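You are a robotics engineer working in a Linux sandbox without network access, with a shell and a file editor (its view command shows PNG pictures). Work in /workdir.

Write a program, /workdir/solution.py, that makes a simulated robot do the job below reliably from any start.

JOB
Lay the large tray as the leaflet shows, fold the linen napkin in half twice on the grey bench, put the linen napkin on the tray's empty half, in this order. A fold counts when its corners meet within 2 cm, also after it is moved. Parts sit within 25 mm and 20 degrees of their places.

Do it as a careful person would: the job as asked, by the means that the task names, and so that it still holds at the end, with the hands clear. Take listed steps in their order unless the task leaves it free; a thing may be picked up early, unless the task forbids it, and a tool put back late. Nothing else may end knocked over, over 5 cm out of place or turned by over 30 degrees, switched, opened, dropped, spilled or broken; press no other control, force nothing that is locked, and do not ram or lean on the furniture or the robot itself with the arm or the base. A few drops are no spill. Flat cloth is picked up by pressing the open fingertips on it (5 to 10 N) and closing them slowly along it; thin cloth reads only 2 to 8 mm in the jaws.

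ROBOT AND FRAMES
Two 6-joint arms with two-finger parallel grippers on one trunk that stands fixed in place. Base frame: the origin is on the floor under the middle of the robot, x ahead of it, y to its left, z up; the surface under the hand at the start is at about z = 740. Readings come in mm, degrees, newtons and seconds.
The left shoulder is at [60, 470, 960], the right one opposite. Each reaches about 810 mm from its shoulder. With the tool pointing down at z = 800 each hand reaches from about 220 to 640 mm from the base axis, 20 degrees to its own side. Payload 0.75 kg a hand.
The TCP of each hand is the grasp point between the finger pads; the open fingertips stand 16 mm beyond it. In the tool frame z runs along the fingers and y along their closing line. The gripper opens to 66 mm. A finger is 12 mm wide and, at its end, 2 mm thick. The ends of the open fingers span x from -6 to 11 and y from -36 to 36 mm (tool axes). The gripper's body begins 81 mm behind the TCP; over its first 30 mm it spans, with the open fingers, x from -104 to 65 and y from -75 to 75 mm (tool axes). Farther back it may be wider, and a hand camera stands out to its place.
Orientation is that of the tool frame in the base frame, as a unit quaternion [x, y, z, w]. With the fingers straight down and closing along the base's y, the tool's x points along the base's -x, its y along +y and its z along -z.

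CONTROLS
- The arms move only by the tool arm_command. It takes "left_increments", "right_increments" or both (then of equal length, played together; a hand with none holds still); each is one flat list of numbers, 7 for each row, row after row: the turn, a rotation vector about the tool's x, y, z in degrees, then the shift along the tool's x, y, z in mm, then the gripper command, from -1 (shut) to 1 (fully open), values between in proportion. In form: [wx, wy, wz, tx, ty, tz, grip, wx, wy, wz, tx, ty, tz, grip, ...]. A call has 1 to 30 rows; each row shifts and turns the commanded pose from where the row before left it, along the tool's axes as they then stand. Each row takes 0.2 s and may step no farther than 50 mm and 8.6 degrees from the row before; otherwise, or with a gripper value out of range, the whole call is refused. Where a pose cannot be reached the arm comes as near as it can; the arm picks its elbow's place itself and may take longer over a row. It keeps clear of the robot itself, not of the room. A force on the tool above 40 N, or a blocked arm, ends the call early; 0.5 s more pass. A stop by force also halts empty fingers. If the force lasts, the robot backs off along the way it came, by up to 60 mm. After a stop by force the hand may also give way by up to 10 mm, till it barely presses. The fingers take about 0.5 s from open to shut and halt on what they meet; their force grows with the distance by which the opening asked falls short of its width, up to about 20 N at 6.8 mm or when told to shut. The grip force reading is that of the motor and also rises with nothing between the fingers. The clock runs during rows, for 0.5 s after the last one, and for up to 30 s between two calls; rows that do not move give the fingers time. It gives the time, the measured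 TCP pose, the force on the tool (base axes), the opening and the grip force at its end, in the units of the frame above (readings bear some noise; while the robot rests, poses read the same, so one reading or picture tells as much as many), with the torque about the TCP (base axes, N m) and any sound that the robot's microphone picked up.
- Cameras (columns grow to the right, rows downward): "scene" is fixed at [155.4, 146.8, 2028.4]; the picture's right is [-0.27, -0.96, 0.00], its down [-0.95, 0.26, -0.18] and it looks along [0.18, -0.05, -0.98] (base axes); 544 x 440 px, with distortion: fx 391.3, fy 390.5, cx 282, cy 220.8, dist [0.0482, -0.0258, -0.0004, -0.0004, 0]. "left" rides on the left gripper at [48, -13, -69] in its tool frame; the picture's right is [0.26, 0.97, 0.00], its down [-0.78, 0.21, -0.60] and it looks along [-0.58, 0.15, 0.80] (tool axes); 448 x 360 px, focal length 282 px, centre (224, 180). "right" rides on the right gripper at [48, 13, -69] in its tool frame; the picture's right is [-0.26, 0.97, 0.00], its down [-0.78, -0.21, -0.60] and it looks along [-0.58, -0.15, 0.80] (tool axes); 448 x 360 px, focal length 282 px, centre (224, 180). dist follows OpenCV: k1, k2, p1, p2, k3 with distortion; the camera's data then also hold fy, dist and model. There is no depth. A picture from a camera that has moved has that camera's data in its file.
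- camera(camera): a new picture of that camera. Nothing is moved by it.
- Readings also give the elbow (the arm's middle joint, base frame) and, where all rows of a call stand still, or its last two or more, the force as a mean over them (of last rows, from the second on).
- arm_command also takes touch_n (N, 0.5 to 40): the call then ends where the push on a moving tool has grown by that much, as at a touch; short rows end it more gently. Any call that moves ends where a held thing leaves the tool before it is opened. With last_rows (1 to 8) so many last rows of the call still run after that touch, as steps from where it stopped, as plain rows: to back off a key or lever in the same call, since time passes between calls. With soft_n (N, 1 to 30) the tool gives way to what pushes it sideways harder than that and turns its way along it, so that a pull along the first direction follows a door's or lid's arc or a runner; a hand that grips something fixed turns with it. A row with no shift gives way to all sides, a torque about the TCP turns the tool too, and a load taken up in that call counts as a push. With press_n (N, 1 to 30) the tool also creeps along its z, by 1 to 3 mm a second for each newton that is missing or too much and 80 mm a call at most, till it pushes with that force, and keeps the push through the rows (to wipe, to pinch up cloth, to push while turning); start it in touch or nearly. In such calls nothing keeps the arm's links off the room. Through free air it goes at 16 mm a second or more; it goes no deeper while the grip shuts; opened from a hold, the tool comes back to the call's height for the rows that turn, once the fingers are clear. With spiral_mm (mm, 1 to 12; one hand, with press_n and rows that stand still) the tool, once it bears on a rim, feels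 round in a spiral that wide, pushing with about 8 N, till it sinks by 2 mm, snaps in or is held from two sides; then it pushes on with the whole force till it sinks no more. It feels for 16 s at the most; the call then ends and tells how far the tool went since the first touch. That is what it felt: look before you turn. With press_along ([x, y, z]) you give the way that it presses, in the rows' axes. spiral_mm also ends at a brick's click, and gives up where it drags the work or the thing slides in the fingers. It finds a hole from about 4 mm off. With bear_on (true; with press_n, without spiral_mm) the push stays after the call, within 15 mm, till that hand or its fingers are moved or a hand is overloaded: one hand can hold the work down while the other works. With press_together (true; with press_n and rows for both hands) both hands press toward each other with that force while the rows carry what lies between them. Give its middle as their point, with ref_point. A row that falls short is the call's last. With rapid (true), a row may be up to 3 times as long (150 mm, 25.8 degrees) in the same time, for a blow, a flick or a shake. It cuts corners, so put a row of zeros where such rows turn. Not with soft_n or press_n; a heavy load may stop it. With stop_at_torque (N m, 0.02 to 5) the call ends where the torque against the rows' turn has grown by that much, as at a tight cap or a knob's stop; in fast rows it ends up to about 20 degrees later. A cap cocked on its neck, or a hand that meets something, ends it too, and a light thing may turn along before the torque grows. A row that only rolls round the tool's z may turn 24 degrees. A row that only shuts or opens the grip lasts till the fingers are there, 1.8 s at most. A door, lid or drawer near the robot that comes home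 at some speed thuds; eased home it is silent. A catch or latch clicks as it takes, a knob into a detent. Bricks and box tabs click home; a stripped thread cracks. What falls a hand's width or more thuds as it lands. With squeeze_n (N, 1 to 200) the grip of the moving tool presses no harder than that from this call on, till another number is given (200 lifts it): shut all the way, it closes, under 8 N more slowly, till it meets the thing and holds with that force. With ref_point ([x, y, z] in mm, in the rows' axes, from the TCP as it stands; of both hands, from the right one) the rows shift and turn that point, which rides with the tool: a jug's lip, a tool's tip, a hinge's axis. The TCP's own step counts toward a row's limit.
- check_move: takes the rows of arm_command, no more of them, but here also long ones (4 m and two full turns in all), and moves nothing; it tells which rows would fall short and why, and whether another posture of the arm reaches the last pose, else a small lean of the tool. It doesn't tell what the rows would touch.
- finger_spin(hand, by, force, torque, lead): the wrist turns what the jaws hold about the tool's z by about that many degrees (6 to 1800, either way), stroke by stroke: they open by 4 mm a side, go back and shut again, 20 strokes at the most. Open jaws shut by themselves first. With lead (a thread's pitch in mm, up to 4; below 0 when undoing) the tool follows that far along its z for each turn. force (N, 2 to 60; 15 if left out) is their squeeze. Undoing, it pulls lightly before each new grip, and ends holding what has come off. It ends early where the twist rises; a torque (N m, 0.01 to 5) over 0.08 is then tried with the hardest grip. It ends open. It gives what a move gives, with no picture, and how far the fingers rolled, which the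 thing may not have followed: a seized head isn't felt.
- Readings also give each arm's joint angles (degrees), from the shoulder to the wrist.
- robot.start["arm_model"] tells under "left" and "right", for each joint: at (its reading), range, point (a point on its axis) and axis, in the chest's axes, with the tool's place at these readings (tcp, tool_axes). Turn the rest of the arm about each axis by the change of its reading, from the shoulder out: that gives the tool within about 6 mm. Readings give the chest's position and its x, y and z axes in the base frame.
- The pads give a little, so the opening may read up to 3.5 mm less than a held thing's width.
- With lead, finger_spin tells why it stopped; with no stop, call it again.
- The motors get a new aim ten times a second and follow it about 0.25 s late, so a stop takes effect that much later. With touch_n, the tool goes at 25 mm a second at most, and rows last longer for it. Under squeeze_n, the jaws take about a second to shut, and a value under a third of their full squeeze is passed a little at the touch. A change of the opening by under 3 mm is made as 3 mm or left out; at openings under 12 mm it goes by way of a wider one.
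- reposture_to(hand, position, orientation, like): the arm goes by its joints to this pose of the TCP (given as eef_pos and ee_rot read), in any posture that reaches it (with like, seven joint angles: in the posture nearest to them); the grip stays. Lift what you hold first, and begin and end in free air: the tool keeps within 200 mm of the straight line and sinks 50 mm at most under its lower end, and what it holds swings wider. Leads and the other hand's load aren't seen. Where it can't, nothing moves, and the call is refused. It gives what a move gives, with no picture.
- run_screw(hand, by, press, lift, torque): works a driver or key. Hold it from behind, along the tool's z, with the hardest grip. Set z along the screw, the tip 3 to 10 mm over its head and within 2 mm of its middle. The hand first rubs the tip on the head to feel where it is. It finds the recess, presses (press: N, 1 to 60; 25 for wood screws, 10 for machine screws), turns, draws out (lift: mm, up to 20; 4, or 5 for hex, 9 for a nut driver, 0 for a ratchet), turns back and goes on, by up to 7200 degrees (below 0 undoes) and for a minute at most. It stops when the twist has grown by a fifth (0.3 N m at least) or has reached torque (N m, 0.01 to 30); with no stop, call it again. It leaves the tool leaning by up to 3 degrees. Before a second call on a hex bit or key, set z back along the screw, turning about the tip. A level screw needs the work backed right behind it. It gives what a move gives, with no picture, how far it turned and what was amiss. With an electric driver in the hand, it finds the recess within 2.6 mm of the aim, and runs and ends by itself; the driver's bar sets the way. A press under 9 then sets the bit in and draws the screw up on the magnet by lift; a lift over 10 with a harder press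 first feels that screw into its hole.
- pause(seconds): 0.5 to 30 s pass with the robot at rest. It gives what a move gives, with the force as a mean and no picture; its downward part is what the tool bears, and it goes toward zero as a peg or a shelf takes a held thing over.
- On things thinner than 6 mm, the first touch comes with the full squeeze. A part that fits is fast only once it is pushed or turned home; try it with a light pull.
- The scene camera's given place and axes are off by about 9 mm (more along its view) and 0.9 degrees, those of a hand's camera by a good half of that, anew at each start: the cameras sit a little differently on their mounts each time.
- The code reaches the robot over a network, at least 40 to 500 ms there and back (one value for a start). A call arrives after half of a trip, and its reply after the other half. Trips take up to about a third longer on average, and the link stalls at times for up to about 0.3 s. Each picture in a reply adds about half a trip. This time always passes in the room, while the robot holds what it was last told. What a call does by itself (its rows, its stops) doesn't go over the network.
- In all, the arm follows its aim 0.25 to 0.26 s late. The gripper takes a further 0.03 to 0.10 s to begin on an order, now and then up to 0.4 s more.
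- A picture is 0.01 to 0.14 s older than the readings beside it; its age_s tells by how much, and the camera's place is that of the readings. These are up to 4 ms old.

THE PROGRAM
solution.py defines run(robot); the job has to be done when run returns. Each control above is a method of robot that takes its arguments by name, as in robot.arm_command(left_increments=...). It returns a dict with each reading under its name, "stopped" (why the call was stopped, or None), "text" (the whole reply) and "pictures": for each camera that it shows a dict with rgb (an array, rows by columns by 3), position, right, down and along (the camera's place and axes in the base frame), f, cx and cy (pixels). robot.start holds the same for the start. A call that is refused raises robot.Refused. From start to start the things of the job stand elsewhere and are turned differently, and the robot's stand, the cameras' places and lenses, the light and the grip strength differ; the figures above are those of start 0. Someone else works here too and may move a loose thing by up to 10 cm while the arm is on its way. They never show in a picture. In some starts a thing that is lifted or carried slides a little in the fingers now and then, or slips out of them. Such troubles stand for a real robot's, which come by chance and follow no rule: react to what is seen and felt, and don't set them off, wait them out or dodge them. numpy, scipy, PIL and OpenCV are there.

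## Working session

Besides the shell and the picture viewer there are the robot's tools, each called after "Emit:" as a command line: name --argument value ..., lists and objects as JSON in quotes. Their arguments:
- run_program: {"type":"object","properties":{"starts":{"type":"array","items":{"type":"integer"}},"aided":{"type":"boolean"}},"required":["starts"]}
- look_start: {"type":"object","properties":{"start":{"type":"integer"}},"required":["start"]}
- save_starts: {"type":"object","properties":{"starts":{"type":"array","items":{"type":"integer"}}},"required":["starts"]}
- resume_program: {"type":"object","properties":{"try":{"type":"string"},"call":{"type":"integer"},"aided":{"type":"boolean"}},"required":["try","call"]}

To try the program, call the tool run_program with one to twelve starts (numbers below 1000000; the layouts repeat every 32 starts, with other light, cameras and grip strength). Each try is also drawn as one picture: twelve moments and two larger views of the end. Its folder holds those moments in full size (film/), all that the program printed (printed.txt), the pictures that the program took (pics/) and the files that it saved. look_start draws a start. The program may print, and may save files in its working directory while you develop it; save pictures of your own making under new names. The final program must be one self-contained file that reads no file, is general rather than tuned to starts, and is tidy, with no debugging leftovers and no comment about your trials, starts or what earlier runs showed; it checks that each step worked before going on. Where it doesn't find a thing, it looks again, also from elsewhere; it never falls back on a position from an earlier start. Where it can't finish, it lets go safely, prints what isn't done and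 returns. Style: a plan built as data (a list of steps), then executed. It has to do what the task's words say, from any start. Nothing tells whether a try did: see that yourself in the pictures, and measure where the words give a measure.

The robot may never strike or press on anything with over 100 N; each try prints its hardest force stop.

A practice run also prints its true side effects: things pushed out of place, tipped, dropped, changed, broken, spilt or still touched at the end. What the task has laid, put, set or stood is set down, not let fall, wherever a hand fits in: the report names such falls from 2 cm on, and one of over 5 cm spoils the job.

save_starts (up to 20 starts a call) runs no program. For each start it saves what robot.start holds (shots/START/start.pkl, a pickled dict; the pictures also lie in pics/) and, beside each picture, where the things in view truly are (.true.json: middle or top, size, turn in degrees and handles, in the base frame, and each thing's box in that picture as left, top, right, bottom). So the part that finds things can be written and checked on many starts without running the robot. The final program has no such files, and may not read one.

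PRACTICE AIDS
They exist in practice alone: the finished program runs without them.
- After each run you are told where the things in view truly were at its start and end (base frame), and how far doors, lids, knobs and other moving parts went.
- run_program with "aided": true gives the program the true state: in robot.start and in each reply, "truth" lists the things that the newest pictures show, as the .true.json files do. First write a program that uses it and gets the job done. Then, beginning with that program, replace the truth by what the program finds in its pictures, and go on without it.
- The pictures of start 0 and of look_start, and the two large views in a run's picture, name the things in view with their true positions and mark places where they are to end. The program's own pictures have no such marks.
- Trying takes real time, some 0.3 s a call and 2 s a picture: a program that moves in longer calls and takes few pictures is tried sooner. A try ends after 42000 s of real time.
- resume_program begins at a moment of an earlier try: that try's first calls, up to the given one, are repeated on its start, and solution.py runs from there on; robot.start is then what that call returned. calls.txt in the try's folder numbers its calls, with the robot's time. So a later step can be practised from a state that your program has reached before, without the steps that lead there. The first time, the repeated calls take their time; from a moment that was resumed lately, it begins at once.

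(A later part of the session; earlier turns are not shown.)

```bash
cd /workdir && cat src/b_see.py src/c_things.py
```

```text
def ramp(values, low, high):
    return np.clip((values - low) / (high - low), 0, 1)


def colours(rgb):
    """How green, maroon, wooden, light and like a bright line each pixel is; NaN where the dark robot hides the view."""
    level = np.log(cv2.GaussianBlur(rgb, (0, 0), 0.6) + 4)
    light, tint = level.mean(2), level[..., ::2] - level[..., 1:2]
    plain = (np.linalg.norm(tint, axis=2) < 0.2) & (light > 4.4)
    plain |= not plain.any()
    red, blue = np.moveaxis(tint - np.median(tint[plain], axis=0), 2, 0)
    hidden = ndimage.binary_opening((light < 4.0) & (np.hypot(red, blue) < 0.16), iterations=2)
    disc = cv2.getStructuringElement(cv2.MORPH_ELLIPSE, (11, 11))
    unstriped, lines = cv2.morphologyEx(light, cv2.MORPH_CLOSE, disc), cv2.morphologyEx(light, cv2.MORPH_TOPHAT, disc)
    maps = {"green": ramp(-red - 0.4 * blue, 0.1, 0.3), "maroon": ramp(red, 0.15, 0.35) * ramp(blue, -0.15, 0),
            "wood": ramp(red - 0.5 * blue, 0.15, 0.35), "light": light * 4, "line": ramp(lines, 0.02, 0.1),
            "cloth": np.maximum(unstriped, np.percentile(light[plain], 15)) * 4}
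    hidden = ndimage.binary_dilation(hidden, iterations=2)
    return {name: np.where(hidden, np.nan, values) for name, values in maps.items()}


def grid(centre, reach, cell, z):
    xs, ys = (np.arange(-(r // cell), r // cell + 1) * cell + c for c, r in zip(centre[:2], np.broadcast_to(reach, 2)))
    return np.stack([*np.meshgrid(xs, ys, indexing="ij"), np.full((len(xs), len(ys)), z)], -1).reshape(-1, 3)


def rectangle(length, width, z=0.0):
    return vec((1, 1, 1), (-1, 1, 1), (-1, -1, 1), (1, -1, 1)) * vec(length / 2, width / 2, z)


def sides(corners, count, face=Z):
    """Points on the sides of a polygon that runs counter-clockwise round its face, and the ways out of it there."""
    ends = np.roll(corners, -1, axis=0)
    t = (np.arange(count)[:, None] + 0.5) / count
    points = corners[:, None] * (1 - t) + ends[:, None] * t
    return points.reshape(-1, 3), np.repeat(np.cross(unit(ends - corners), face), count, axis=0)


def circle(radius, z):
    out = polar(np.arange(0, 360, 10.0))
    return out * radius + Z * z, out


def contrast(view, colour, insides, outsides):
    """By how much, from -1 to 1, the colour is stronger at the first points than at the second."""
    inside, outside = (sample(view.colours[colour], view.project(points)) for points in (insides, outsides))
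    return np.nan_to_num(np.clip(inside - outside, -1, 1))


def fit(view, edges, places, yaws, step, slop):
    """Score, place and heading with which edges, given as (points, ways out, colour, weight), match the view best."""
    def score(places, yaw, depth):
        total = 0
        for points, outs, colour, weight in edges:
            shifts = (0, -depth - 6) if colour == "line" else (-depth, depth)
            ends = (places[:, None] + (points + outs * shift) @ spin(Z, yaw).T for shift in shifts)
            total += weight * contrast(view, colour, *ends).mean(1)
        return total / sum(abs(edge[3]) for edge in edges)

    def best(places, yaws, depth):
        scores = np.array([score(places, yaw, depth) for yaw in yaws])
        yaw, place = np.unravel_index(scores.argmax(), scores.shape)
        return scores.max(), places[place], yaws[yaw]

    places = places[np.isfinite(sample(view.rgb, view.project(places))[:, 0])]
    if not len(places):
        return 0.0, None, None
    _, place, yaw = best(places, yaws, step)
    pixel, turns = np.linalg.norm(place - view.origin) / view.lens[0, 0], np.ptp(yaws[:2]) * vec(0, -1, 1, -2, 2)
    for scale in 0.5 ** np.arange(1, 5):
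        _, place, yaw = best(grid(place, 2.1 * step * scale, step * scale, place[2]),
                             np.unique(yaw + turns * scale), max(step * scale, 0.8 * pixel, slop / 2))
    return score(place[None], yaw, max(slop, 1.5 * pixel))[0], place, yaw


class Trace:
    """Where, within reach pixels of an outline, the brightness falls most steeply from its left to its right."""

    def __init__(self, view, brightness, points, tangents, reach):
        pixels = view.project(points)
        ahead = unit(view.project(points + tangents) - pixels + 1e-9)
        self.normals = np.stack([-ahead[:, 1], ahead[:, 0]], 1)
        offsets = np.arange(-reach - 1, reach + 1.01, 0.25)
        profile = sample(brightness, pixels[:, None] + offsets[:, None] * self.normals[:, None])
        fall = np.nan_to_num((profile[:, :-8] - profile[:, 8:]) / np.nan_to_num(profile).max(1, keepdims=True).clip(1))
        peak = fall.argmax(1)
        self.pixels = pixels + offsets[4:-4][peak, None] * self.normals
        self.good = (fall.max(1) > 0.065) & (peak > 0) & (peak < fall.shape[1] - 1)

    def misfit(self, view, points):
        return ((view.project(points) - self.pixels) * self.normals).sum(1)[self.good]


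def register(view, brightness, points, tangents, reach, play=(20, 20, 20, 2, 2, 2)):
    """The view, shifted and turned by about play till an outline up to reach mm off lies on its edges, and their trace."""
    change, reach = np.zeros(6), reach * view.lens[0, 0] / np.linalg.norm(points.mean(0) - view.origin)
    for pixels in (max(4, reach), max(4, reach / 2), max(3, reach / 4), 2):
        trace = Trace(view.shifted(change), brightness, points, tangents, pixels)
        change = least_squares(lambda x: np.r_[trace.misfit(view.shifted(x), points), x / play],
                               change, loss="soft_l1", f_scale=0.4).x
    trace.good[trace.good] = np.abs(trace.misfit(view.shifted(change), points)) < 1.2
    return view.shifted(change), trace


def in_frame(poses, centre, yaw):
    """Takes poses from the own frame of a thing at this place into the base frame."""
    frame = spin(Z, yaw)
    return centre + (frame @ poses[0][..., None])[..., 0], frame @ poses[1]


def stages(*poses):
    """Joins the hover, near, hold and lifted poses of some holds, which are given by their fingertips."""
    tips, axes = (np.stack(np.broadcast_arrays(*part), 1) for part in zip(*poses))
    return tips - axes[..., 2] * TIP, axes


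class Thing:
    """Something on the bench: the middle of its foot and its heading, once it has been seen."""

    centre, yaw, rounding, hollow, symmetry, least = None, 0.0, 0.0, False, 180, 0.4
    distance, pitches, slop, dock, touch, free_turn = 280, (0, -15, 15), 2.5, 0, 24, 0

    def find(self, view, around, reach):
        """Score, foot and heading of what looks most like the thing within reach of a point."""
        return fit(view, self.edges(), grid(around, reach, self.step, around[2]), np.array(self.yaws, float), self.step, self.slop)

    def see(self, view, around, reach, level):
        """Takes the thing's place from a view, if it shows clearly there; level gives the height that it stands on."""
        score, centre, yaw = self.find(view, at_height(around, level(around)), reach)
        note("see", self.name, score, centre, yaw)  # dev
        if score < self.least:
            return False
        if level(centre) != centre[2]:
            _, centre, yaw = self.find(view, at_height(centre, level(centre)), 2 * self.step)
        self.centre = centre
        if len(self.yaws) > 1:
            self.yaw += wrap(yaw - self.yaw, self.symmetry)
        return True

    def still_there(self, view):
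        score, centre, _ = self.find(view, self.centre, 115)
        note("hover", self.name, score, centre - self.centre if score else None)  # dev
        return score > 0.08 and gap(centre, self.centre) < 9

    def sits(self, goal, yaw, leeway):
        askew = abs(wrap(self.yaw - yaw, self.symmetry))
        note("bring", self.name, self.centre, self.yaw, "goal", goal, "off", gap(self.centre, goal), askew)  # dev
        return gap(self.centre, goal) < self.tolerance + leeway and askew <= max(11 + leeway, self.free_turn)

    def blocks(self):
        return [Block(self.centre, self.yaw, self.size, self.centre[2] + self.height, self.rounding, self.hollow)]


class Leaflet(Thing):
    name, size, height, step, yaws, least = "leaflet", (195, 420), 265, 16, range(-24, 25, 4), 0.36
    distance, pitches, slop = 520, (25, 10, 35), 14

    def edges(self):
        """A white sheet that leans back and shows six pictures of the tray."""
        face, foot = spin(Y, -63.0), -X * self.size[0] / 2

        def patch(up, left, height, width, count):
            return sides(foot + (rectangle(height, width) + vec(up, left, 0)) @ face.T, count, face[:, 2])
        pictures = [patch(up, left, 56, 112, 2) for up in (62, 185) for left in (-135, 0, 135)]
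        return [(*patch(148, 0, 297, 420, 8), "light", 1), (*map(np.concatenate, zip(*pictures)), "wood", 3)]

    def blocks(self):
        return [Block(self.centre + polar(self.yaw) * 17 * k, self.yaw, (195 - 34 * k, 420), BENCH_Z + 67 * (k + 1)) for k in range(4)]


class Tray(Thing):
    name, size, height, rounding, hollow, floor = "tray", (266, 381), 16, 70, True, 8
    step, yaws, distance = 14, range(-90, 90, 6), 400

    def edges(self):
        quarter = vec((132, 35, 15), (128, 110, 15), (120, 137, 15), (95, 158, 15), (80, 178, 15), (55, 188, 15))
        half = np.r_[quarter, quarter[::-1] * vec(-1, 1, 1)]
        return [(*sides(np.r_[half, half * vec(-1, -1, 1)], 2), "wood", 1)]

    def spot(self, right, back):
        """A point on the tray's floor, given from its middle."""
        return self.centre + spin(Z, self.yaw) @ vec(back, -right, self.floor)


class Saucer(Thing):
    name, size, height, rounding, well = "saucer", (153, 153), 21, 76, 7
    step, yaws, symmetry, free_turn, least, distance = 10, [0], 30, 180, 0.35, 300
    opening, parting, squeeze, widths, tolerance, girth = 30, 24, 200, (1, 16), 11, 76

    def edges(self):
        return [(*circle(74, 20), "green", 1)]

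    def holds(self, laid=False):
        """One finger slides in under the rim; once lifted, the hand swings down so that the saucer hangs level."""
        around, roll, pitch = combos(range(0, 360, 15), (-90, 90), (50, 42))
        out, axes = polar(around), tool(around + 180, pitch, roll)
        tips = out * 64 + Z * 5.2 + tool(around + 180, pitch + 90)[..., 2] * self.opening / 2
        return stages((tips + out * 50 + Z * 55, axes), (tips + out * 17 + Z * (11 if laid else 3), axes), (tips, axes),
                      (tips + Z * 42, tool(around + 180, 64, roll))), (pitch - 50) / 4


class Cup(Thing):
    name, size, height, rounding = "cup", (104, 104), 63, 52
    step, yaws, symmetry, least, pitches = 6, [0], 360, 0.38, (-12, 18, 0)
    opening, parting, squeeze, widths, tolerance, girth, touch = 36, 24, 200, (1, 12), 9, 56, 8

    def edges(self):
        return [(*circle(50, 62.5), "line", 4), (*circle(52, 61), "light", 1), (*circle(52, 61), "green", -1)]

    def see(self, view, *where):
        """The cup counts as seen only with its handle, whose heading is the cup's."""
        if not super().see(view, *where):
            return False
        yaws, bow = np.arange(0, 360.0, 2), np.radians(np.arange(-90, 91, 15))
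        ring = np.c_[68 + 13 * np.cos(bow), 0 * bow, 37 + 14 * np.sin(bow)]
        points = [self.centre + ring @ np.swapaxes(spin(Z, yaws + aside), 1, 2) for aside in (0, -16, 16)]
        scores = sum(contrast(view, "green", points[0], beside).mean(1) for beside in points[1:]) / 2
        scores = ndimage.gaussian_filter1d(scores, 1.5, mode="wrap")
        note("handle", scores.max(), wrap(yaws[scores.argmax()]))  # dev
        if scores.max() > 0.28:
            self.yaw = wrap(yaws[scores.argmax()])
        return scores.max() > 0.28

    def blocks(self):
        return [*super().blocks(), Block(self.centre + polar(self.yaw) * 65, self.yaw, (40, 14), self.centre[2] + 56, 7)]

    def holds(self, laid=False):
        """The wall is pinched just under the rim, away from the handle."""
        around, roll, skew = combos(range(45, 316, 15), (-90, 90), (-36, -18, 0, 18, 36))
        axes = tool(around + 180, 13, roll) @ spin(Y, skew)
        fingers = axes[..., 2]
        tips = polar(around) * 47.5 + Z * 55 + fingers * TIP
        return stages((tips - fingers * 75, axes), (tips - fingers * 32, axes), (tips, axes),
                      (tips + Z * (68 if laid else 46), axes)), -np.abs(skew) / 18


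class Holder(Thing):
    name, size, height = "sugar holder", (40, 64), 24


class Sachet(Thing):
    """Its heading runs through its face while it stands in the holder, and along its length once it lies."""

    name, standing = "sugar sachet", True
    step, yaws, least, distance, pitches = 6, range(-90, 90, 12), 0.45, 260, (5, 20, -10)
    opening, parting, squeeze, widths, tolerance, girth, dock = 66, 58, 5, (42, 54), 13, 44, 35

    def __init__(self, holder):
        self.holder = holder

    size = property(lambda self: (6, 50) if self.standing else (72, 50))
    height = property(lambda self: 77 if self.standing else 5)
    hollow = property(lambda self: not self.standing)

    def edges(self):
        if not self.standing:
            return [(*sides(rectangle(*self.size, 3), 8), "maroon", 1)]
        points, outs = sides(vec((0, -25, 24), (0, 25, 24), (0, 25, 77), (0, -25, 77)), 8, X)
        return [(points[12:28], outs[12:28], "maroon", 2), (*sides(rectangle(*self.holder.size, 8), 5), "green", 1)]

    def see(self, view, around, reach, level):
        """It is looked for as it was last known, standing or lying, and then the other way."""
        for _ in range(2):
            if super().see(view, around, reach, level):
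                if self.standing:
                    self.holder.centre, self.holder.yaw = self.centre, self.yaw
                return True
            self.standing = not self.standing
        return False

    def holds(self, laid=False):
        """It is held by its side edges near one end, so that it can swing flat between the fingertips."""
        end, roll, pitch, skew, lean = combos((0, 180), (0, 180), range(5, 56, 10), (0, -10, 10, -20, 20), (25, 35))
        if self.standing and not laid:
            axes = spin(X, skew) @ tool(end, pitch, roll)
            tips, lift = Z * (63 - np.abs(skew[:, None]) * 0.4) + axes[..., 2] * 6, 42
        else:
            axes = tool(end, -lean, roll)
            tips, lift = polar(end) * 20 + Z * 4.5, 50
        fingers = axes[..., 2]
        liking = -np.abs(pitch + lean - 70) / 20 - np.abs(skew) / 5
        return stages((tips - fingers * 75, axes), (tips - fingers * 30, axes), (tips, axes), (tips + Z * lift, axes)), liking


class Napkin(Thing):
    """Its own y points to an open edge; once it is folded twice, its own x points to the second crease."""

    name, height, folds = "napkin", 8, 0
    step, least, slop, distance, pitches = 12, 0.5, 7, 400, (-15, 0, -15)

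    size = property(lambda self: ((NAPKIN_SIDE, NAPKIN_SIDE), (NAPKIN_SIDE, 122), (124, 124))[self.folds])
    symmetry = property(lambda self: 180 if self.folds == 1 else 90)
    yaws = property(lambda self: range(0, self.symmetry, 5))

    def edges(self):
        return [(*sides(rectangle(*self.size, 1), 12), "cloth", 1)]

    def outline(self, centre, yaw):
        """The corners of the napkin's ideal shape at a place."""
        return centre + rectangle(*self.size, 0.5 + self.folds) @ spin(Z, yaw).T

    @staticmethod
    def brightness(view):
        return np.exp(view.colours["cloth"] / 4)

    def see(self, view, *where):
        """Also finds the corners of the four-sided shape that it really has, and its rim where that lies flat."""
        if not super().see(view, *where):
            return False
        corners = ideal = self.outline(self.centre, self.yaw)
        for reach in (14, 7, 4):
            points, outs = sides(corners, 20)
            trace = Trace(view, self.brightness(view), points, np.cross(Z, outs), reach * view.lens[0, 0] / self.distance)
            rim = view.onto(trace.pixels, ideal[0, 2])

            def moved(x):
                return ideal + np.c_[x.reshape(4, 2), np.zeros(4)]

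            def misfit(x):
                points, outs = sides(moved(x), 20)
                return np.r_[((points - rim) * outs).sum(1)[trace.good], x / 30, (pdist(moved(x)) - pdist(ideal)) / 12]
            corners = moved(least_squares(misfit, (corners - ideal)[:, :2].ravel(), loss="soft_l1").x)
        to_creases = ((corners[3] - rim) @ polar(self.yaw + vec(-90, 0)).T)[:, :self.folds]
        flat = trace.good & (to_creases > 42).all(1)
        self.corners, self.rim, self.tangents = corners, rim[flat], np.cross(Z, outs)[flat]
        note("corners", corners[:, :2].round(1).tolist(), trace.good.reshape(4, -1).sum(1))  # dev
        return trace.good.reshape(4, -1).sum(1).min() > 4 and flat.sum() > 9

    def as_seen(self, view, point):
        """Where a hand that has this view finds a point of the napkin; None if the napkin no longer lies there."""
        shifted, trace = register(view, self.brightness(view), self.rim, self.tangents, 10, (20, 20, 3, 0.05, 0.05, 0.5))
        seen = at_height(view.origin + view.axes @ shifted.axes.T @ (point - shifted.origin), point[2])
        note("as seen", seen - point, int(trace.good.sum()), len(self.rim))  # dev
        return seen if trace.good.sum() > 9 and gap(seen, point) < 7 else None
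```

```bash
cd /workdir && cat src/d_table.py src/e_dishes.py
```

```text
def park_pose(arm):
    return vec(200, arm.shoulder[1], 1060), tool(0)


def viewpoint(arm, target, blocks, distance, swing, pitch):
    """A pose from which the hand's camera has the target in the open part of its picture."""
    toward = heading(target - arm.shoulder)
    turned, lean, farther = combos((0, -20, 20, -40, 40), range(-25, 60, 5), (0, 50, 100))
    axes = spin(np.cross(Z, polar(toward)), -lean) @ tool(toward + swing + turned, pitch)
    position = target - axes @ unit(arm.mount[1] @ vec(0, -0.15, 1)) * (distance + farther[:, None]) - axes @ arm.mount[0]
    eases = np.minimum(ease(arm, position, axes, blocks) - 3, (position[:, 2] - BENCH_Z - 60) / 4)
    best = np.argmax(np.minimum(eases, ENOUGH) - np.abs(turned) / 20 - np.abs(lean) / 10 - farther / 25)
    return position[best], axes[best]


class Table:
    """What is known about the bench and the things on it, and the ways of looking at them."""

    MIDDLE, REACH = vec(540, -80, BENCH_Z), (310, 660)

    def __init__(self, rig):
        self.rig = rig
        self.tray, self.leaflet, self.saucer, self.cup, self.holder, self.napkin = Tray(), Leaflet(), Saucer(), Cup(), Holder(), Napkin()
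        self.sachet = Sachet(self.holder)
        self.solids = self.leaflet, self.tray, self.saucer, self.cup, self.sachet, self.holder
        self.front = None

    def blocks(self, but=None):
        return [block for thing in self.solids if thing is not but and thing.centre is not None for block in thing.blocks()]

    def level(self, thing, point):
        """The height of what the thing would stand on at this point."""
        tray, saucer = self.tray, self.saucer
        on_tray = thing is not tray and tray.centre is not None and tray.blocks()[0].beside(point) < 0
        on_saucer = thing is self.cup and saucer.centre is not None and gap(point, saucer.centre) < 45
        return BENCH_Z + tray.floor * on_tray + saucer.well * on_saucer

    def free_spots(self, thing):
        """Spots between the arms that have room for the thing, the handiest first."""
        spots = grid((430, 0), (140, 240), 20.0, BENCH_Z)
        radius = thing.size[0] / 2 + 25 * (thing is self.cup)
        room = np.min([spots[:, 0] - self.front, *[block.beside(spots) for block in self.blocks(thing)]], axis=0) - radius
        reach = np.max([gap(spots, arm.shoulder) for arm in self.rig.arms], axis=0)
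        off_cloth = np.minimum(self.napkin.blocks()[0].beside(spots), radius)
        chosen = [spot for spot in [self.tray.spot(-85, 0)] if gap(spot, self.rig.left.shoulder) < 700]
        for index in np.argsort(np.abs(reach - 600) / 3 - np.minimum(room, 60) - np.maximum(off_cloth, 0) / 2):
            if room[index] > 8 and all(gap(spots[index], spot) > 70 for spot in chosen):
                chosen.append(spots[index])
        return chosen[:8]

    def park(self, *arms):
        away = {arm: park_pose(arm) for arm in arms if np.linalg.norm(arm.pose[0] - park_pose(arm)[0]) > 30}
        if away:
            self.rig.travel(away, self.blocks(), rest=2)

    def send(self, arm, pose, opening=66):
        """Takes one hand to a pose in free air, with the other one out of its way."""
        self.park(self.rig.other(arm))
        arm.grip = opening / 33 - 1
        for _ in range(2):
            if not self.rig.travel({arm: pose}, self.blocks(), rest=3):
                return
            self.rig.move(arm, arm.pose[0] + Z * 40)
        raise Trouble(f"the {arm.name} hand met something on its way")

    def look_at(self, point, distance, swing, pitch):
        """A view of the point from the hand that is to work there."""
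        arm = self.rig.right if gap(point, self.rig.right.shoulder) < 700 or point[1] < 0 else self.rig.left
        self.send(arm, viewpoint(arm, point, self.blocks(), distance, swing, pitch))
        return self.rig.look(arm)

    def overview(self):
        self.park(*self.rig.arms)
        return self.rig.look()

    def see(self, thing, view, around, reach):
        return thing.see(view, around, reach, lambda point: self.level(thing, point))

    def spots(self, thing, view, around, reach):
        """Whether the view shows where the thing is, if not yet all about it."""
        before = thing.centre
        self.see(thing, view, around, reach)
        return thing.centre is not before

    def search(self, thing, overview):
        """Looks for a thing all over the bench: in the overview, then from the hands."""
        if self.spots(thing, overview, self.MIDDLE, self.REACH):
            return
        for x, y in ((640, -330), (420, -330), (640, 0), (420, 0), (640, 330), (420, 330)):
            point = vec(x, y, BENCH_Z)
            if self.spots(thing, self.look_at(point, 480, 0, thing.pitches[0]), point, 280):
                return
        raise Trouble(f"the {thing.name} is nowhere to be seen")

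    def locate(self, thing):
        """Takes a close look at a thing, from other sides too, and searches for it if it has gone; returns the view."""
        TAG[0] = "locate " + thing.name  # dev
        for again in (False, True):
            if again:
                self.search(thing, self.overview())
            for swing, pitch in zip((0, 35, -35), thing.pitches):
                view = self.look_at(thing.centre + Z * thing.height / 2, thing.distance, swing, pitch)
                if self.see(thing, view, thing.centre, 130):
                    report(self, thing)  # dev
                    return view
        raise Trouble(f"the {thing.name} cannot be made out")


class Sighting:
    """The napkin's edges in an uncalibrated picture, with the joint angles at which a hand took it."""

    def __init__(self, rig, arm, napkin):
        self.arm, self.angles = arm, arm and arm.angles
        self.view = rig.picture(arm.name if arm else "scene")
        score, centre, yaw = fit(self.view, napkin.edges(), grid(napkin.centre, 130, 20, BENCH_Z), np.arange(0, 90.0, 6), 24, 24)
        self.clear = score > 0.35
        if self.clear:
            points, outs = sides(napkin.outline(centre, napkin.yaw + wrap(yaw - napkin.yaw, 90)), 30)
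            self.trace = register(self.view, napkin.brightness(self.view), points, np.cross(Z, outs), 32)[1]
            self.clear = np.sort(self.trace.good.reshape(4, -1).sum(1))[1] > 5 and self.trace.good.sum() > 45
        note("sighting", score, centre, yaw, self.clear)  # dev

    def calibrated(self, errors):
        return self.arm.calibrated(self.view, self.angles, errors) if self.arm else self.view.shifted(errors)


def fingertips(arm):
    """Points in the tool frame on the outline that the open fingertips show the hand's camera, and the way along it."""
    far = vec((-5.9, 33, -2), (-2.0, 33, 16.2), (8.1, 33, 16.2), (13.9, 33, -2))
    near = vec((15.0, -33, -2), (8.1, -33, 16.4), (-2.3, -33, 16.5), (-4.2, -33, -2))
    starts, ends = (np.r_[far[part], near[part]] * vec(1, arm.side, 1) for part in (slice(0, 3), slice(1, 4)))
    t = np.linspace(0.2, 0.8, 6)[:, None, None]
    return (starts + (ends - starts) * t).reshape(-1, 3), np.tile(unit(ends - starts) * arm.side, (6, 1))


def fit_calibration(rig, napkin, sightings):
    """Joint offsets, camera mounts, the scene camera's place and the napkin's; and each sighting's misfit in pixels."""
    spread = np.r_[np.tile([0.7, 0.3, 0.3, 2.5, 1.5, 3, 5, 5, 5, 0.4, 0.4, 0.4], 2), 6, 6, 10, 0.6, 0.6, 0.6]
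    own = {rig.left: slice(0, 12), rig.right: slice(12, 24), None: slice(24, 30)}
    views = {arm: [s.view for s in sightings if s.arm is arm] for arm in rig.arms}
    fingers = {}

    def misfits(x):
        points = sides(napkin.outline(napkin.centre + vec(*x[30:32], 0), napkin.yaw + x[32]), 30)[0]
        return ([s.trace.misfit(s.calibrated(x[own[s.arm]]), points) for s in sightings]
                + [trace.misfit(arm.mounted(views[arm][0], x[own[arm]]), fingertips(arm)[0]) for arm, trace in fingers.items()])

    def solve(x):
        return least_squares(lambda x: np.concatenate([*misfits(x), x[:30] / spread]), x, loss="soft_l1").x

    x = solve(np.zeros(33))
    note("napkin only", x, [round(np.sqrt(np.mean(m ** 2)), 2) for m in misfits(x)])  # dev
    for arm in rig.arms:
        brightest = np.max([cv2.GaussianBlur(view.rgb.mean(2), (0, 0), 0.7) for view in views[arm]], axis=0)
        trace = register(arm.mounted(views[arm][0], x[own[arm]]), brightest, *fingertips(arm), 6)[1]
        if trace.good.sum() > 27:
            fingers[arm] = trace
    x = solve(x)
    note("with fingers", x, [round(np.sqrt(np.mean(m ** 2)), 2) for m in misfits(x)], [int(t.good.sum()) for t in fingers.values()])  # dev
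    return x, vec(*[np.sqrt(np.mean(m ** 2)) for m in misfits(x)[:len(sightings)]])


def calibrate(table):
    """Finds the errors of both arms and of all cameras from pictures of the napkin lying still."""
    rig, napkin = table.rig, table.napkin
    for _ in range(3):
        overview = table.overview()
        table.search(napkin, overview)
        table.spots(table.leaflet, overview, table.MIDDLE, table.REACH)
        table.park(*rig.arms)
        TAG[0] = "calibrate"  # dev
        sightings = [Sighting(rig, None, napkin)]
        for arm in rig.arms:
            for swing, pitch in ((0, 28), (60, 0), (0, 0), (-60, 0), (20, -18)):
                table.send(arm, viewpoint(arm, napkin.centre, table.blocks(), 400, swing * arm.side, pitch))
                sightings.append(Sighting(rig, arm, napkin))
        table.park(*rig.arms)
        first, last = sightings[0], Sighting(rig, None, napkin)
        if first.clear and last.clear and np.median(np.linalg.norm(first.trace.pixels - last.trace.pixels, axis=1)) > 1.5:
            continue
        sightings = [s for s in sightings if s.clear]
        while all(sum(s.arm is arm for s in sightings) > 2 for arm in rig.arms):
            x, misfits = fit_calibration(rig, napkin, sightings)
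            if misfits.max() < 0.7:
                rig.left.errors, rig.right.errors, rig.scene_error = x[:12], x[12:24], x[24:30]
                napkin.centre, napkin.yaw = napkin.centre + vec(*x[30:32], 0), napkin.yaw + x[32]
                return
            del sightings[misfits.argmax()]
    raise Trouble("the pictures of the napkin do not agree")


def front_edge(table):
    """The x of the bench's front edge: the last long step in brightness between the robot and the tray."""
    tray = table.tray
    nearest = tray.centre[0] - tray.size[0] / 2
    TAG[0] = "front"  # dev
    for aside, pitch in ((60, -25), (-40, -15), (140, -35)):
        view = table.look_at(vec(nearest - 30, tray.centre[1] + aside, BENCH_Z), 330, 0, pitch)
        strip = grid((nearest - 68, tray.centre[1] + aside), (55, 150), 2.5, BENCH_Z).reshape(45, -1, 3)
        light = np.log(sample(view.rgb.mean(2), view.project(strip)) + 4)
        steps = np.abs(np.nan_to_num(np.clip(light[3:] - light[:-3], -0.3, 0.3)).mean(1))
        note("front", strip[np.flatnonzero(steps >= 0.7 * steps.max())[-1], 0, 0], steps.max(), (steps * 100).astype(int))  # dev
        if steps.max() > 0.07:
            return strip[np.flatnonzero(steps > 0.7 * steps.max())[-1], 0, 0] - 3
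    return nearest - 30


def survey(table):
    """Finds every thing, and the front edge of the bench."""
    TAG[0] = "survey"  # dev
    overview = table.overview()
    for thing in table.solids[:-1]:
        table.search(thing, overview)
    table.locate(table.leaflet)
    table.locate(table.tray)
    table.front = front_edge(table)


def lower(rig, arm, pose, touch):
    """Takes a held thing down to the pose, or as far as it goes; a single stop may be just the joints' friction."""
    stalls = 0
    while stalls < 2:
        before = arm.pose[0]
        if not rig.follow({arm: [pose]}, step=6, swing=2.5, rest=2, touch_n=touch):
            break
        stalls = stalls + 1 if np.linalg.norm(arm.pose[0] - pose[0]) > np.linalg.norm(before - pose[0]) - 3 else 0
        note("touch", arm.pose[0] - pose[0], arm.force, stalls, rig.reply["stopped"])  # dev


def hold_eases(arm, thing, holds, centre, yaws, blocks):
    """The ease of each hold (second axis) on a thing at this centre with each heading (first axis)."""
    return ease(arm, *in_frame(holds, centre, yaws[:, None, None]), blocks, thing.parting).min(-1)


class Transfer:
    """One hand's way of taking a thing to a place."""

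    def __init__(self, arm, thing, goal, yaws, blocks):
        self.arm, self.thing, self.goal, self.start = arm, thing, goal, (thing.centre, thing.yaw)
        (taken, liking), (laid, _) = thing.holds(), thing.holds(laid=True)
        taking, putting = hold_eases(arm, thing, taken, thing.centre, vec(thing.yaw), blocks), hold_eases(arm, thing, laid, goal, yaws, blocks)
        ends, turns = np.minimum(taking, putting), wrap(yaws - thing.yaw)
        merit = (np.minimum(taking, ENOUGH) + np.minimum(putting, ENOUGH)) / 2 + liking - np.abs(turns)[:, None] / 120
        pick, detour, bulge = combos(np.argsort(-merit - np.minimum(ends, 5), axis=None)[:24], (0, 1), range(-150, 151, 50))
        yaw, hold = np.unravel_index(pick.astype(int), merit.shape)
        turns = turns[yaw] - 360 * detour * np.sign(turns[yaw])
        t = np.linspace(0, 1, 13)[:, None, None]
        across = np.cross(Z, polar(heading(goal - thing.centre)))
        centres = thing.centre + (goal - X * thing.dock - thing.centre) * t + across * bulge[:, None] * 4 * t * (1 - t)
        lifted, lowered = [[part[hold, 3] for part in poses] for poses in (taken, laid)]
        swing = turn_of(np.swapaxes(lifted[1], 1, 2) @ lowered[1])
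        way = in_frame((lifted[0] + (lowered[0] - lifted[0]) * t, lifted[1] @ np.array([turn(swing * share) for share in t])),
                       centres, thing.yaw + turns * t[..., 0])
        passed = [block for block in blocks if block.top > BENCH_Z + 20 and block.beside(np.array([thing.centre, goal])).min() > 0]
        room = [(block.beside(centres[1:-1]).min(0) - thing.girth + 4) / 2 for block in passed]
        passing = np.min([ease(arm, *way, blocks, thing.parting).min(0), *room], axis=0)
        smooth = np.abs(np.diff(arm.joints(*way), axis=0)).max((0, 2)) < 45
        eases = np.where(smooth, np.minimum(ends[yaw, hold], passing), -99)
        best = np.argmax(np.minimum(eases, 6) + np.minimum(passing, 12) / 2 + merit[yaw, hold] - detour - np.abs(bulge) / 100)
        note("passing", passing[best], ends[yaw, hold][best], bulge[best], detour[best])  # dev
        self.ease, self.yaw = eases[best], yaws[yaw[best]]
        self.taking = list(zip(*in_frame([part[hold[best]] for part in taken], *self.start)))
        self.way = list(zip(*[part[:, best] for part in way]))
        self.putting = list(zip(*in_frame([part[hold[best]] for part in laid], goal, self.yaw)))

    def run(self, rig):
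        """Goes on from the hover pose; whatever happens, it ends with an empty hand above the bench."""
        arm, thing = self.arm, self.thing
        (hover, near, hold, lifted), (clear, away, laid, _) = self.taking, self.putting
        stopped = rig.follow({arm: [hover, near]}, step=20) or rig.follow({arm: [hold]}, step=7)
        if not stopped:
            rig.jaws([arm], 0, rest=4, squeeze_n=thing.squeeze)
        snap(rig, "shut", arm.name); show(rig, "shut", arm)  # dev
        if stopped or not thing.widths[0] < arm.width < thing.widths[1]:
            return self.let_go(rig, near, hover)
        thing.standing = False
        stopped = rig.follow({arm: [lifted]}, step=9, swing=3, rest=0) or rig.follow({arm: self.way[1:]}, step=22, swing=5)
        snap(rig, "over", arm.name); show(rig, "over", arm)  # dev
        if stopped:
            position, axes = arm.pose
            thing.centre = at_height(position, BENCH_Z)
            if arm.width > thing.widths[0] and arm.grip_force > 2:
                lower(rig, arm, (at_height(position, hold[0][2]), axes), thing.touch)
            return self.let_go(rig, (arm.pose[0] - axes[:, 2] * 25, axes), (position - axes[:, 2] * 50 + Z * 30, axes))
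        lower(rig, arm, laid, thing.touch)
        snap(rig, "down", arm.name); show(rig, "down", arm)  # dev
        thing.centre, thing.yaw = self.goal, self.yaw
        return self.let_go(rig, away, clear)

    def let_go(self, rig, *poses):
        rig.jaws([self.arm], self.thing.parting, squeeze_n=200)
        rig.follow({self.arm: poses[:1]}, step=8, rest=0)
        rig.follow({self.arm: poses[1:]}, step=20, rest=0)


def plan_transfer(table, thing, goal, yaw, direct):
    """The transfer that takes a thing to its goal or, where no hand reaches both, to a spot where the other takes over."""
    rig, blocks = table.rig, table.blocks(thing)
    yaws = yaw + np.arange(0, 360, thing.symmetry)
    giver, taker = (min(rig.arms, key=lambda arm: gap(arm.shoulder, point)) for point in (thing.centre, goal))
    best = Transfer(taker, thing, goal, yaws, blocks)
    rating = best.ease + 4.5 * (direct or giver is taker)
    holds, turns = thing.holds(laid=True)[0], thing.yaw + np.arange(0, 360, 30)
    at_goal = hold_eases(taker, thing, holds, goal, yaws, blocks).max(0)
    for spot in table.free_spots(thing):
        if rating > 5:
            break
        onward = np.minimum(hold_eases(taker, thing, holds, spot, turns, blocks), np.minimum(at_goal + 3, ENOUGH)).max(1)
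        if onward.max() > rating:
            first = Transfer(giver, thing, spot, turns[onward > onward.max() - 1], blocks)
            if min(first.ease, onward.max()) > rating:
                best, rating = first, min(first.ease, onward.max())
    if best.ease < 0:
        raise Trouble(f"no hand can take the {thing.name} from where it is")
    return best


def first_amiss(table, parts, leeway):
    """The first of the parts, given as (thing, its place), that is not seen to sit at its place, and that place."""
    *earlier, (latest, _) = parts
    table.locate(latest)
    view = table.locate(table.tray) if table.level(latest, latest.centre) > BENCH_Z else None
    for thing, place in earlier:
        if view and not thing.still_there(view):
            table.locate(thing)
    for thing, place in parts:
        if not thing.sits(*place(table), leeway if thing is latest else 6):
            return thing, *place(table)
    return None


def lay(table, *parts):
    """Sets the last of the parts at its place, and corrects it and the earlier ones till all are seen to sit right."""
    rig, cup, doubted, relayed = table.rig, table.cup, None, {table.sachet}
    for attempt in range(12):
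        amiss = first_amiss(table, parts, np.clip(attempt - 3, 0, 6))
        if not amiss:
            return
        thing, goal, yaw = amiss
        if thing is table.saucer and gap(cup.centre, thing.centre) < 110:
            spots = [spot for spot in (table.tray.spot(-85, 0), *table.free_spots(cup)) if gap(spot, thing.centre) > 145]
            thing, goal, yaw = cup, spots[0], cup.yaw
        transfer = plan_transfer(table, thing, goal, yaw, thing in relayed)
        note("plan", thing.name, transfer.arm.name, transfer.goal, transfer.yaw, "ease", transfer.ease, "tool", transfer.taking[2][1][:, 2].round(2).tolist(), transfer.putting[2][1][:, 2].round(2).tolist())  # dev
        table.send(transfer.arm, transfer.taking[0], thing.opening)
        TAG[0] = "hover " + thing.name  # dev
        if thing.still_there(rig.look(transfer.arm)) or doubted is not None and gap(doubted, thing.centre) < 4:
            transfer.run(rig)
            doubted = None
            relayed |= set() if transfer.goal is goal else {thing}
        else:
            doubted = thing.centre
        if thing is not parts[-1][0]:
            table.locate(thing)
    raise Trouble(f"the {thing.name} does not sit at its place")
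```

```bash
cd /workdir && cat vw.py dv.py ca.py cd.py dry.py; ls -d runs/* tries/* 2>/dev/null | tail; ls
```

```text
# vw.py run|- starts|- cols scale sel...   sel: index, a:b, tag or tag/cam-letter
from dv import *
run,starts,cols,sc,*sel=sys.argv[1:]; ims=[]
for s,L in logs(None if run=='-' else run):
    if starts!='-' and s not in starts.split(','): continue
    idx=[]
    for q in sel or [':']:
        if ':' in q: a,b=q.split(':'); idx+=list(range(len(L)))[int(a) if a else None:int(b) if b else None]
        elif q.lstrip('-').isdigit(): idx.append(int(q)%len(L))
        else:
            t,c=(q.split('/')+[''])[:2]; idx+=[i for i,l in enumerate(L) if l['tag'].startswith(t) and l['cam'].startswith(c)]
    ims+=[tile(L[i],float(sc),f'{s}:{i}') for i in sorted(set(idx))]
sheet(ims,int(cols),'tmp/a.png')
import glob,sys,time
src=''.join(open(f).read() for f in sorted(glob.glob('src/*.py')))
src=src.replace('__CAL__','{}').replace('__STATE__','None')
exec(compile(src,'solution_src','exec'))
open('tmp/solution_src.py','w').write(src)
from sheet import sheet
def load(run): return pickle.load(open(sorted(glob.glob(f'runs/{run}*'))[0]+'/log.pkl','rb'))
def arm_of(l,name=None):
    a=Arm.__new__(Arm); a.__dict__.update(l['arms'][name or l['cam']]); return a
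def view_of(l):
    v=View(l['pic'])
    if l['cam']=='scene': return v.shifted(l['scene_error'])
    a=arm_of(l); return a.calibrated(v,a.angles,a.errors)
def canvas(v,sc=1):
    return cv2.resize(v.rgb[...,::-1].astype(np.uint8),None,fx=sc,fy=sc,interpolation=cv2.INTER_CUBIC)
def dots(im,px,col=(0,0,255),sc=1,r=1):
    for p in np.reshape(px,(-1,2)):
        if np.all(np.abs(p)<3000): cv2.circle(im,tuple(np.int32(((p+.5)*sc-.5)*16)),int(r*16),col,-1,cv2.LINE_AA,4)
def last(n=None):
    n=n or sorted(glob.glob('runs/*/log.pkl'))[-1].split('/')[1][:3]
    return sorted(glob.glob(f'runs/{n}*'),key=lambda r:int(r.split('start')[1].split('_')[0]))
def logs(n=None): return [(r.split('start')[1],pickle.load(open(r+'/log.pkl','rb'))) for r in last(n) if glob.glob(r+'/log.pkl')]
def tile(l,sc,label=''):
    im=l['pic']['rgb'][...,::-1].copy()
    im=cv2.rotate(im,cv2.ROTATE_180) if l['cam']!='scene' else cv2.resize(im,(448,360),interpolation=cv2.INTER_AREA)
    im=cv2.resize(im,None,fx=sc,fy=sc,interpolation=cv2.INTER_AREA if sc<1 else cv2.INTER_CUBIC)
    cv2.putText(im,f"{label} {l['cam'][0]} {l['tag']}",(4,14),0,0.45,(0,255,255),1,cv2.LINE_AA); return im
# cloth table: per start fold 1 mismatch, fold 2 offsets (top pair minus bottom pair: along = toward free end, tang = toward open edge), carry
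from dv import *
import re,json
def own(l):
    t=thing(l['truth'],'linen napkin'); return None if not t else A(t['own_corners'])[:,:2]
def spread(c): return round(np.linalg.norm(c[:,None]-c,axis=2).max())
def nums(s): return [float(x) for x in re.findall(r'-?\d+\.?\d*',s)]
rows=[]
for r in last(sys.argv[1]):
    s=r.split('start')[1]
    if not glob.glob(r+'/log.pkl'): continue
    L=pickle.load(open(r+'/log.pkl','rb')); N=open(r+'/notes.txt').read().split('\n')
    var=next(l for l in N if l.startswith('VARIANT')); var=re.sub(r"[{}' ]","",var[8:]); var=','.join(x for x in re.findall(r'\w+:(?:\([^)]*\)|[^,]+)',var) if x.split(':')[0] in sys.argv[2:])
    laid=[i for i,l in enumerate(L) if l['tag']=='laid']; out=[f'{s:>3} {var}']
    pos={int(l.split()[1]):k for k,l in enumerate(N) if l.startswith('pic ')}
    for f,i in enumerate(laid[:2]):
        before=N[:pos[i]]; plan=nums([l for l in before if l.startswith('plan fold')][-1])
        mid,ang,end,eang=A(plan[:2]),plan[3],A(plan[4:6]),plan[7]
        p=max(k for k in range(i) if L[k]['tag']=='pinch'); cp=next(own(L[k]) for k in (p,p-1) if own(L[k]) is not None)
        j=next((k for k in range(i+1,len(L)) if L[k]['tag'].startswith('locate nap') and own(L[k]) is not None),None)
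        if j is None: break
        c=own(L[j]); t=thing(L[j]['truth'],'linen napkin')
        n0,n1=polar(ang-90)[:2],polar(eang-90)[:2]; way=np.sign((end-c.mean(0))@n1); ahead=n1*way; left=polar(eang)[:2]
        top=((cp-mid)@n0*way<0)
        pin=[l for l in before if l.startswith('REL pinch')][-2:]; w=[nums(l.split(' w ')[1])[0] for l in pin]; lv=[nums(l)[1] for l in pin]
        asym=abs((cp[top].mean(0)-mid)@n0)-abs((cp[~top].mean(0)-mid)@n0)
        B=np.c_[-ahead,left]
        if f==0:
            lr=(cp-mid)@polar(ang)[:2]>0
            d=[(c[top&m].mean(0)-c[~top&m].mean(0))@B for m in (lr,~lr)]
            out.append(f"F1 lean {plan[10]:.0f},{plan[13]:.0f} w{way:.0f} L{d[0].round().astype(int).tolist()} R{d[1].round().astype(int).tolist()} h{t['top_z']-740:.0f} o{t['lies_open']}")
            upper=top
        else:
            ref=c[~top&~upper].mean(0)   # outer corner of the bottom pair
            pts=[(c[m].mean(0)-ref)@B for m in (~top&upper,top&upper,top&~upper)]
            out.append(f"F2 {ang:.0f}>{eang:.0f} w{w} lv{lv} asym {asym:.0f} "+' '.join(str(q.round().astype(int).tolist()) for q in pts).replace(', ',',')+f" h{t['top_z']-740:.0f} = {spread(c)}")
    dr=[i for i,l in enumerate(L) if l['tag']=='drawn']
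    if dr:
        cs=[own(L[k]) for k in (dr[0]-1,dr[0],len(L)-1)]; out.append('C '+'>'.join(str(spread(c)) if c is not None else '?' for c in cs))
    print(' | '.join(out))
# corners in the hang: forward offset and height for each corner, bottom half first
from dv import *
import re
def own(l):
    t=thing(l['truth'],'linen napkin'); return None if not t else A(t['own_corners'])
def nums(s): return [float(x) for x in re.findall(r'-?\d+\.?\d*',s)]
for f in (0,1):
 for run in sys.argv[1:]:
  for r in last(run):
    s=r.split('start')[1]
    L=pickle.load(open(r+'/log.pkl','rb')); N=open(r+'/notes.txt').read().split('\n')
    hang=[i for i,l in enumerate(L) if l['tag']=='hang']; pos={int(l.split()[1]):k for k,l in enumerate(N) if l.startswith('pic ')}
    if len(hang)<=f: continue
    i=hang[f]; c=own(L[i])
    if c is None: continue
    plan=nums([l for l in N[:pos[i]] if l.startswith('plan fold')][-1]); end=A(plan[4:7])
    tl,tr=(tip_of(arm_of(L[i],n).pose) for n in ('left','right')); m=(tl+tr)/2; u=unit(tl-tr); n=np.cross(Z,u); n*=np.sign(n@(end-m))
    fw,lat,z=(c-m)@n,(c-m)@u,c[:,2]-740
    print(f'F{f+1}',run,s,'grip z %.0f %.0f'%(tl[2]-740,tr[2]-740),'lean',plan[9],plan[12],' '.join(f'({fw[k]:.0f},{lat[k]:.0f},z{z[k]:.0f})' for k in np.argsort(-fw-(1000*np.sign(lat) if f==0 else 0))))
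"""Kinematic dry run of solution.py with perception replaced by the start's truth and the program's own beliefs."""
import sys,os,time
from fake import *
for n in sys.argv[1:]:
    G={'__name__':'sol'}; exec(compile(open('solution.py').read(),'solution.py','exec'),G)
    f=Fake(int(n),G); T=f.start['truth']; A=np.array
    def see(self,th,view,around,reach):
        if th.centre is None:
            p=G['true_place'](T,th.name); b=G['thing'](T,'grey bench')['top']
            if th.name=='tray': p=A([b[0]-170,b[1]-265,740.]),0.
            if th.name=='leaflet' and not p: p=A([780,b[1]-250,740.]),0.
            if th.name=='napkin': c=A(G['thing'](T,'linen napkin')['own_corners']); p=p[0],G['wrap'](G['heading'](c[0]-c[1]),90)
            th.centre,th.yaw=p[0],G['wrap'](p[1],th.symmetry)
            if th.name=='sugar sachet': th.holder.centre,th.holder.yaw=th.centre,th.yaw
        th.centre=G['at_height'](th.centre,self.level(th,th.centre))
        if th.name=='napkin': th.corners=th.outline(th.centre,th.yaw)
        return True
    G['Table'].see=see; G['Thing'].still_there=lambda *a:True; G['front_edge']=lambda t:t.tray.centre[0]-194; G['Napkin'].as_seen=lambda s,v,p:p
    G['calibrate']=lambda t:see(t,t.napkin,0,0,0)
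    G['report']=lambda *a:0
    os.chdir('tmp'); t0=time.time(); G['run'](f); os.chdir('..')
    print(n,'t',round(f.t),'calls',f.calls,f'cpu {time.time()-t0:.0f}')
    for x in G['NOTES']:
        if x.startswith(('Trace','plan','TROUBLE','option')): print('    ',x.split('tool')[0][:900 if x[0]=='T' else 150])
runs/031_start42
runs/031_start43
runs/031_start44
runs/031_start45
runs/031_start46
runs/031_start47
runs/031_start65
runs/031_start67
runs/031_start70
runs/031_start71
an1.py
an10.py
an11.py
an12.py
an13.py
an14.py
an15.py
an16.py
an17.py
an18.py
an19.py
an2.py
an3.py
an4.py
an5.py
an6.py
an7.py
an8.py
an9.py
ca.py
cache.py
cal.json
cam.py
cb.py
cc.py
cd.py
crop.py
dry.py
dv.py
exp.py
exp16.py
exp22.py
exp23.py
exp24.py
exp26.py
exp27.py
exp28.py
fake.py
fk.py
lay.py
lib0.py
lib1.py
lib2.py
lib2_old.py
mk.sh
nt.sh
pics
pre.py
res.sh
runs
sheet.py
shots
solution.py
src
src_027
src_028
src_029
src_030
src_031
src_tmp_before_rewrite
start0
sw.py
t1.py
t10.py
t11.py
t12.py
t13.py
t14.py
t15.py
t16.py
t17.py
t18.py
t19.py
t2.py
t20.py
t21.py
t22.py
t23.py
t24.py
t25.py
t26.py
t27.py
t28.py
t3.py
t4.py
t5.py
t6.py
t7.py
t8.py
t9.py
tmp
vw.py
```

```bash
cd /workdir && python3 ca.py 031 inset; python3 ca.py 030; python3 vw.py 031 - 4 0.9 "close up"
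```

```text
 40 inset:13 | F1 lean 10,-20 w-1 L[3, -3] R[-6, -3] h13 o0.46 | F2 74>90 w[3.9, 2.0] lv[-0.2, -0.3] asym -2 [3,-4] [-7,3] [1,-2] h19 = 12 | C 9>7>7
 41 inset:16 | F1 lean -20,20 w1 L[6, -1] R[-1, -1] h15 o0.47 | F2 96>90 w[3.7, 2.8] lv[-0.2, 0.5] asym 0 [-11,18] [-17,13] [-17,15] h20 = 23 | C 21>23>23
 42 inset:13 | F1 lean 0,30 w1 L[-1, 1] R[-5, 1] h17 o0.45 | F2 103>105 w[1.9, 3.6] lv[0.4, -0.3] asym -8 [4,-2] [-5,4] [-5,9] h18 = 14 | C 14>13>13
 43 inset:16 | F1 lean 0,30 w1 L[40, 25] R[0, 0] h16 o0.44 | F2 104>90 w[2.0, 2.2] lv[-0.2, -0.2] asym 15 [19,46] [22,51] [29,47] h26 = 56 | C 57>56>54
 44 inset:13 | F1 lean 10,-20 w-1 L[28, -25] R[75, -13] h57 o0.33
 45 inset:16 | F1 lean 10,-20 w-1 L[-1, 1] R[-2, 0] h13 o0.46 | F2 75>90 w[2.0, 2.2] lv[0.3, 0.1] asym -1 [-74,-2] [-10,12] [-7,12] h25 = 74 | C 73>15>16
 46 inset:16 | F1 lean 0,30 w1 L[4, 2] R[1, 1] h15 o0.44 | F2 103>105 w[1.9, 1.9] lv[0.0, -0.0] asym -15 [3,5] [0,8] [-1,10] h19 = 10 | C 11>10>10
 47 inset:16
 65 inset:13 | F1 lean -10,30 w1 L[5, -6] R[5, -6] h16 o0.45 | F2 103>90 w[2.0, 2.0] lv[0.2, 0.2] asym -4 [-9,10] [-23,9] [-21,18] h16 = 28 | C 29>29>29
 67 inset:16 | F1 lean -10,20 w1 L[2, 2] R[0, 2] h11 o0.44 | F2 93>75 w[2.9, 3.6] lv[-0.7, -0.5] asym -5 [-2,5] [-8,5] [5,-2] h25 = 15 | C 14>15>17
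 70 inset:16 | F1 lean 10,-20 w-1 L[5, -2] R[1, -1] h12 o0.47 | F2 76>90 w[2.0, 2.0] lv[0.1, -0.7] asym 1 [-3,6] [-11,13] [-2,7] h16 = 17 | C 13>12>13
 71 inset:16 | F1 lean -0,-30 w-1 L[1, 0] R[-4, 1] h13 o0.47 | F2 74>90 w[3.6, 4.0] lv[0.1, 0.1] asym -13 [-10,5] [-25,19] [-17,16] h22 = 31 | C 24>25>25
 12  | F1 lean 10,-20 w-1 L[2, -1] R[-4, -2] h18 o0.44 | F2 74>90 w[3.1, 2.1] lv[-0.1, 0.1] asym 9 [3,1] [9,-8] [11,-12] h29 = 16 | C 23>23>20
 13  | F1 lean 10,-20 w-1 L[-1, 2] R[2, 1] h12 o0.47 | F2 74>90 w[1.8, 1.8] lv[0.1, -0.1] asym -1 [-14,13] [-6,7] [-12,9] h21 = 19 | C 21>22>21
 14  | F1 lean 0,30 w1 L[11, 1] R[9, 0] h17 o0.44 | F2 103>105 w[2.0, 3.5] lv[-0.5, 0.1] asym -15 [1,16] [3,11] [4,5] h25 = 16 | C 17>16>16
 15  | F1 lean 0,30 w1 L[1, 1] R[-2, 0] h15 o0.45 | F2 104>75 w[2.0, 2.1] lv[-0.1, -0.1] asym -5 [-4,6] [2,4] [10,0] h18 = 15 | C 15>41>43
 32  | F1 lean 0,30 w1 L[2, 1] R[1, 1] h19 o0.46 | F2 103>105 w[1.9, 1.9] lv[-0.4, 0.1] asym -0 [-1,3] [9,-1] [12,-1] h16 = 13 | C 24>23>21
 33  | F1 lean 10,-20 w-1 L[5, -1] R[1, -2] h16 o0.48 | F2 74>90 w[2.0, 3.8] lv[0.2, 0.3] asym 2 [-3,7] [5,1] [10,-4] h22 = 17 | C 16>17>17
 34  | F1 lean -20,20 w1 L[-1, 3] R[-2, 3] h13 o0.45 | F2 95>90 w[2.3, 2.0] lv[0.0, -0.0] asym 10 [4,5] [11,-5] [22,-7] h24 = 23 | C 21>24>24
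 35  | F1 lean -10,20 w1 L[3, 4] R[8, 5] h12 o0.45 | F2 94>75 w[5.1, 2.1] lv[0.0, -0.2] asym 3 [-2,7] [7,6] [12,-2] h16 = 17
 36  | F1 lean 20,-20 w-1 L[3, -4] R[-5, -3] h15 o0.46 | F2 75>90 w[4.3, 2.0] lv[0.2, -0.1] asym 4 [4,-2] [11,-11] [18,-15] h20 = 23 | C 24>23>23
 37  | F1 lean 0,30 w1 L[1, 0] R[-5, 1] h21 o0.46 | F2 104>90 w[1.7, 2.0] lv[-0.1, -0.1] asym 8 [1,4] [10,-4] [18,-4] h21 = 19 | C 17>22>20
 38 
 39 
```

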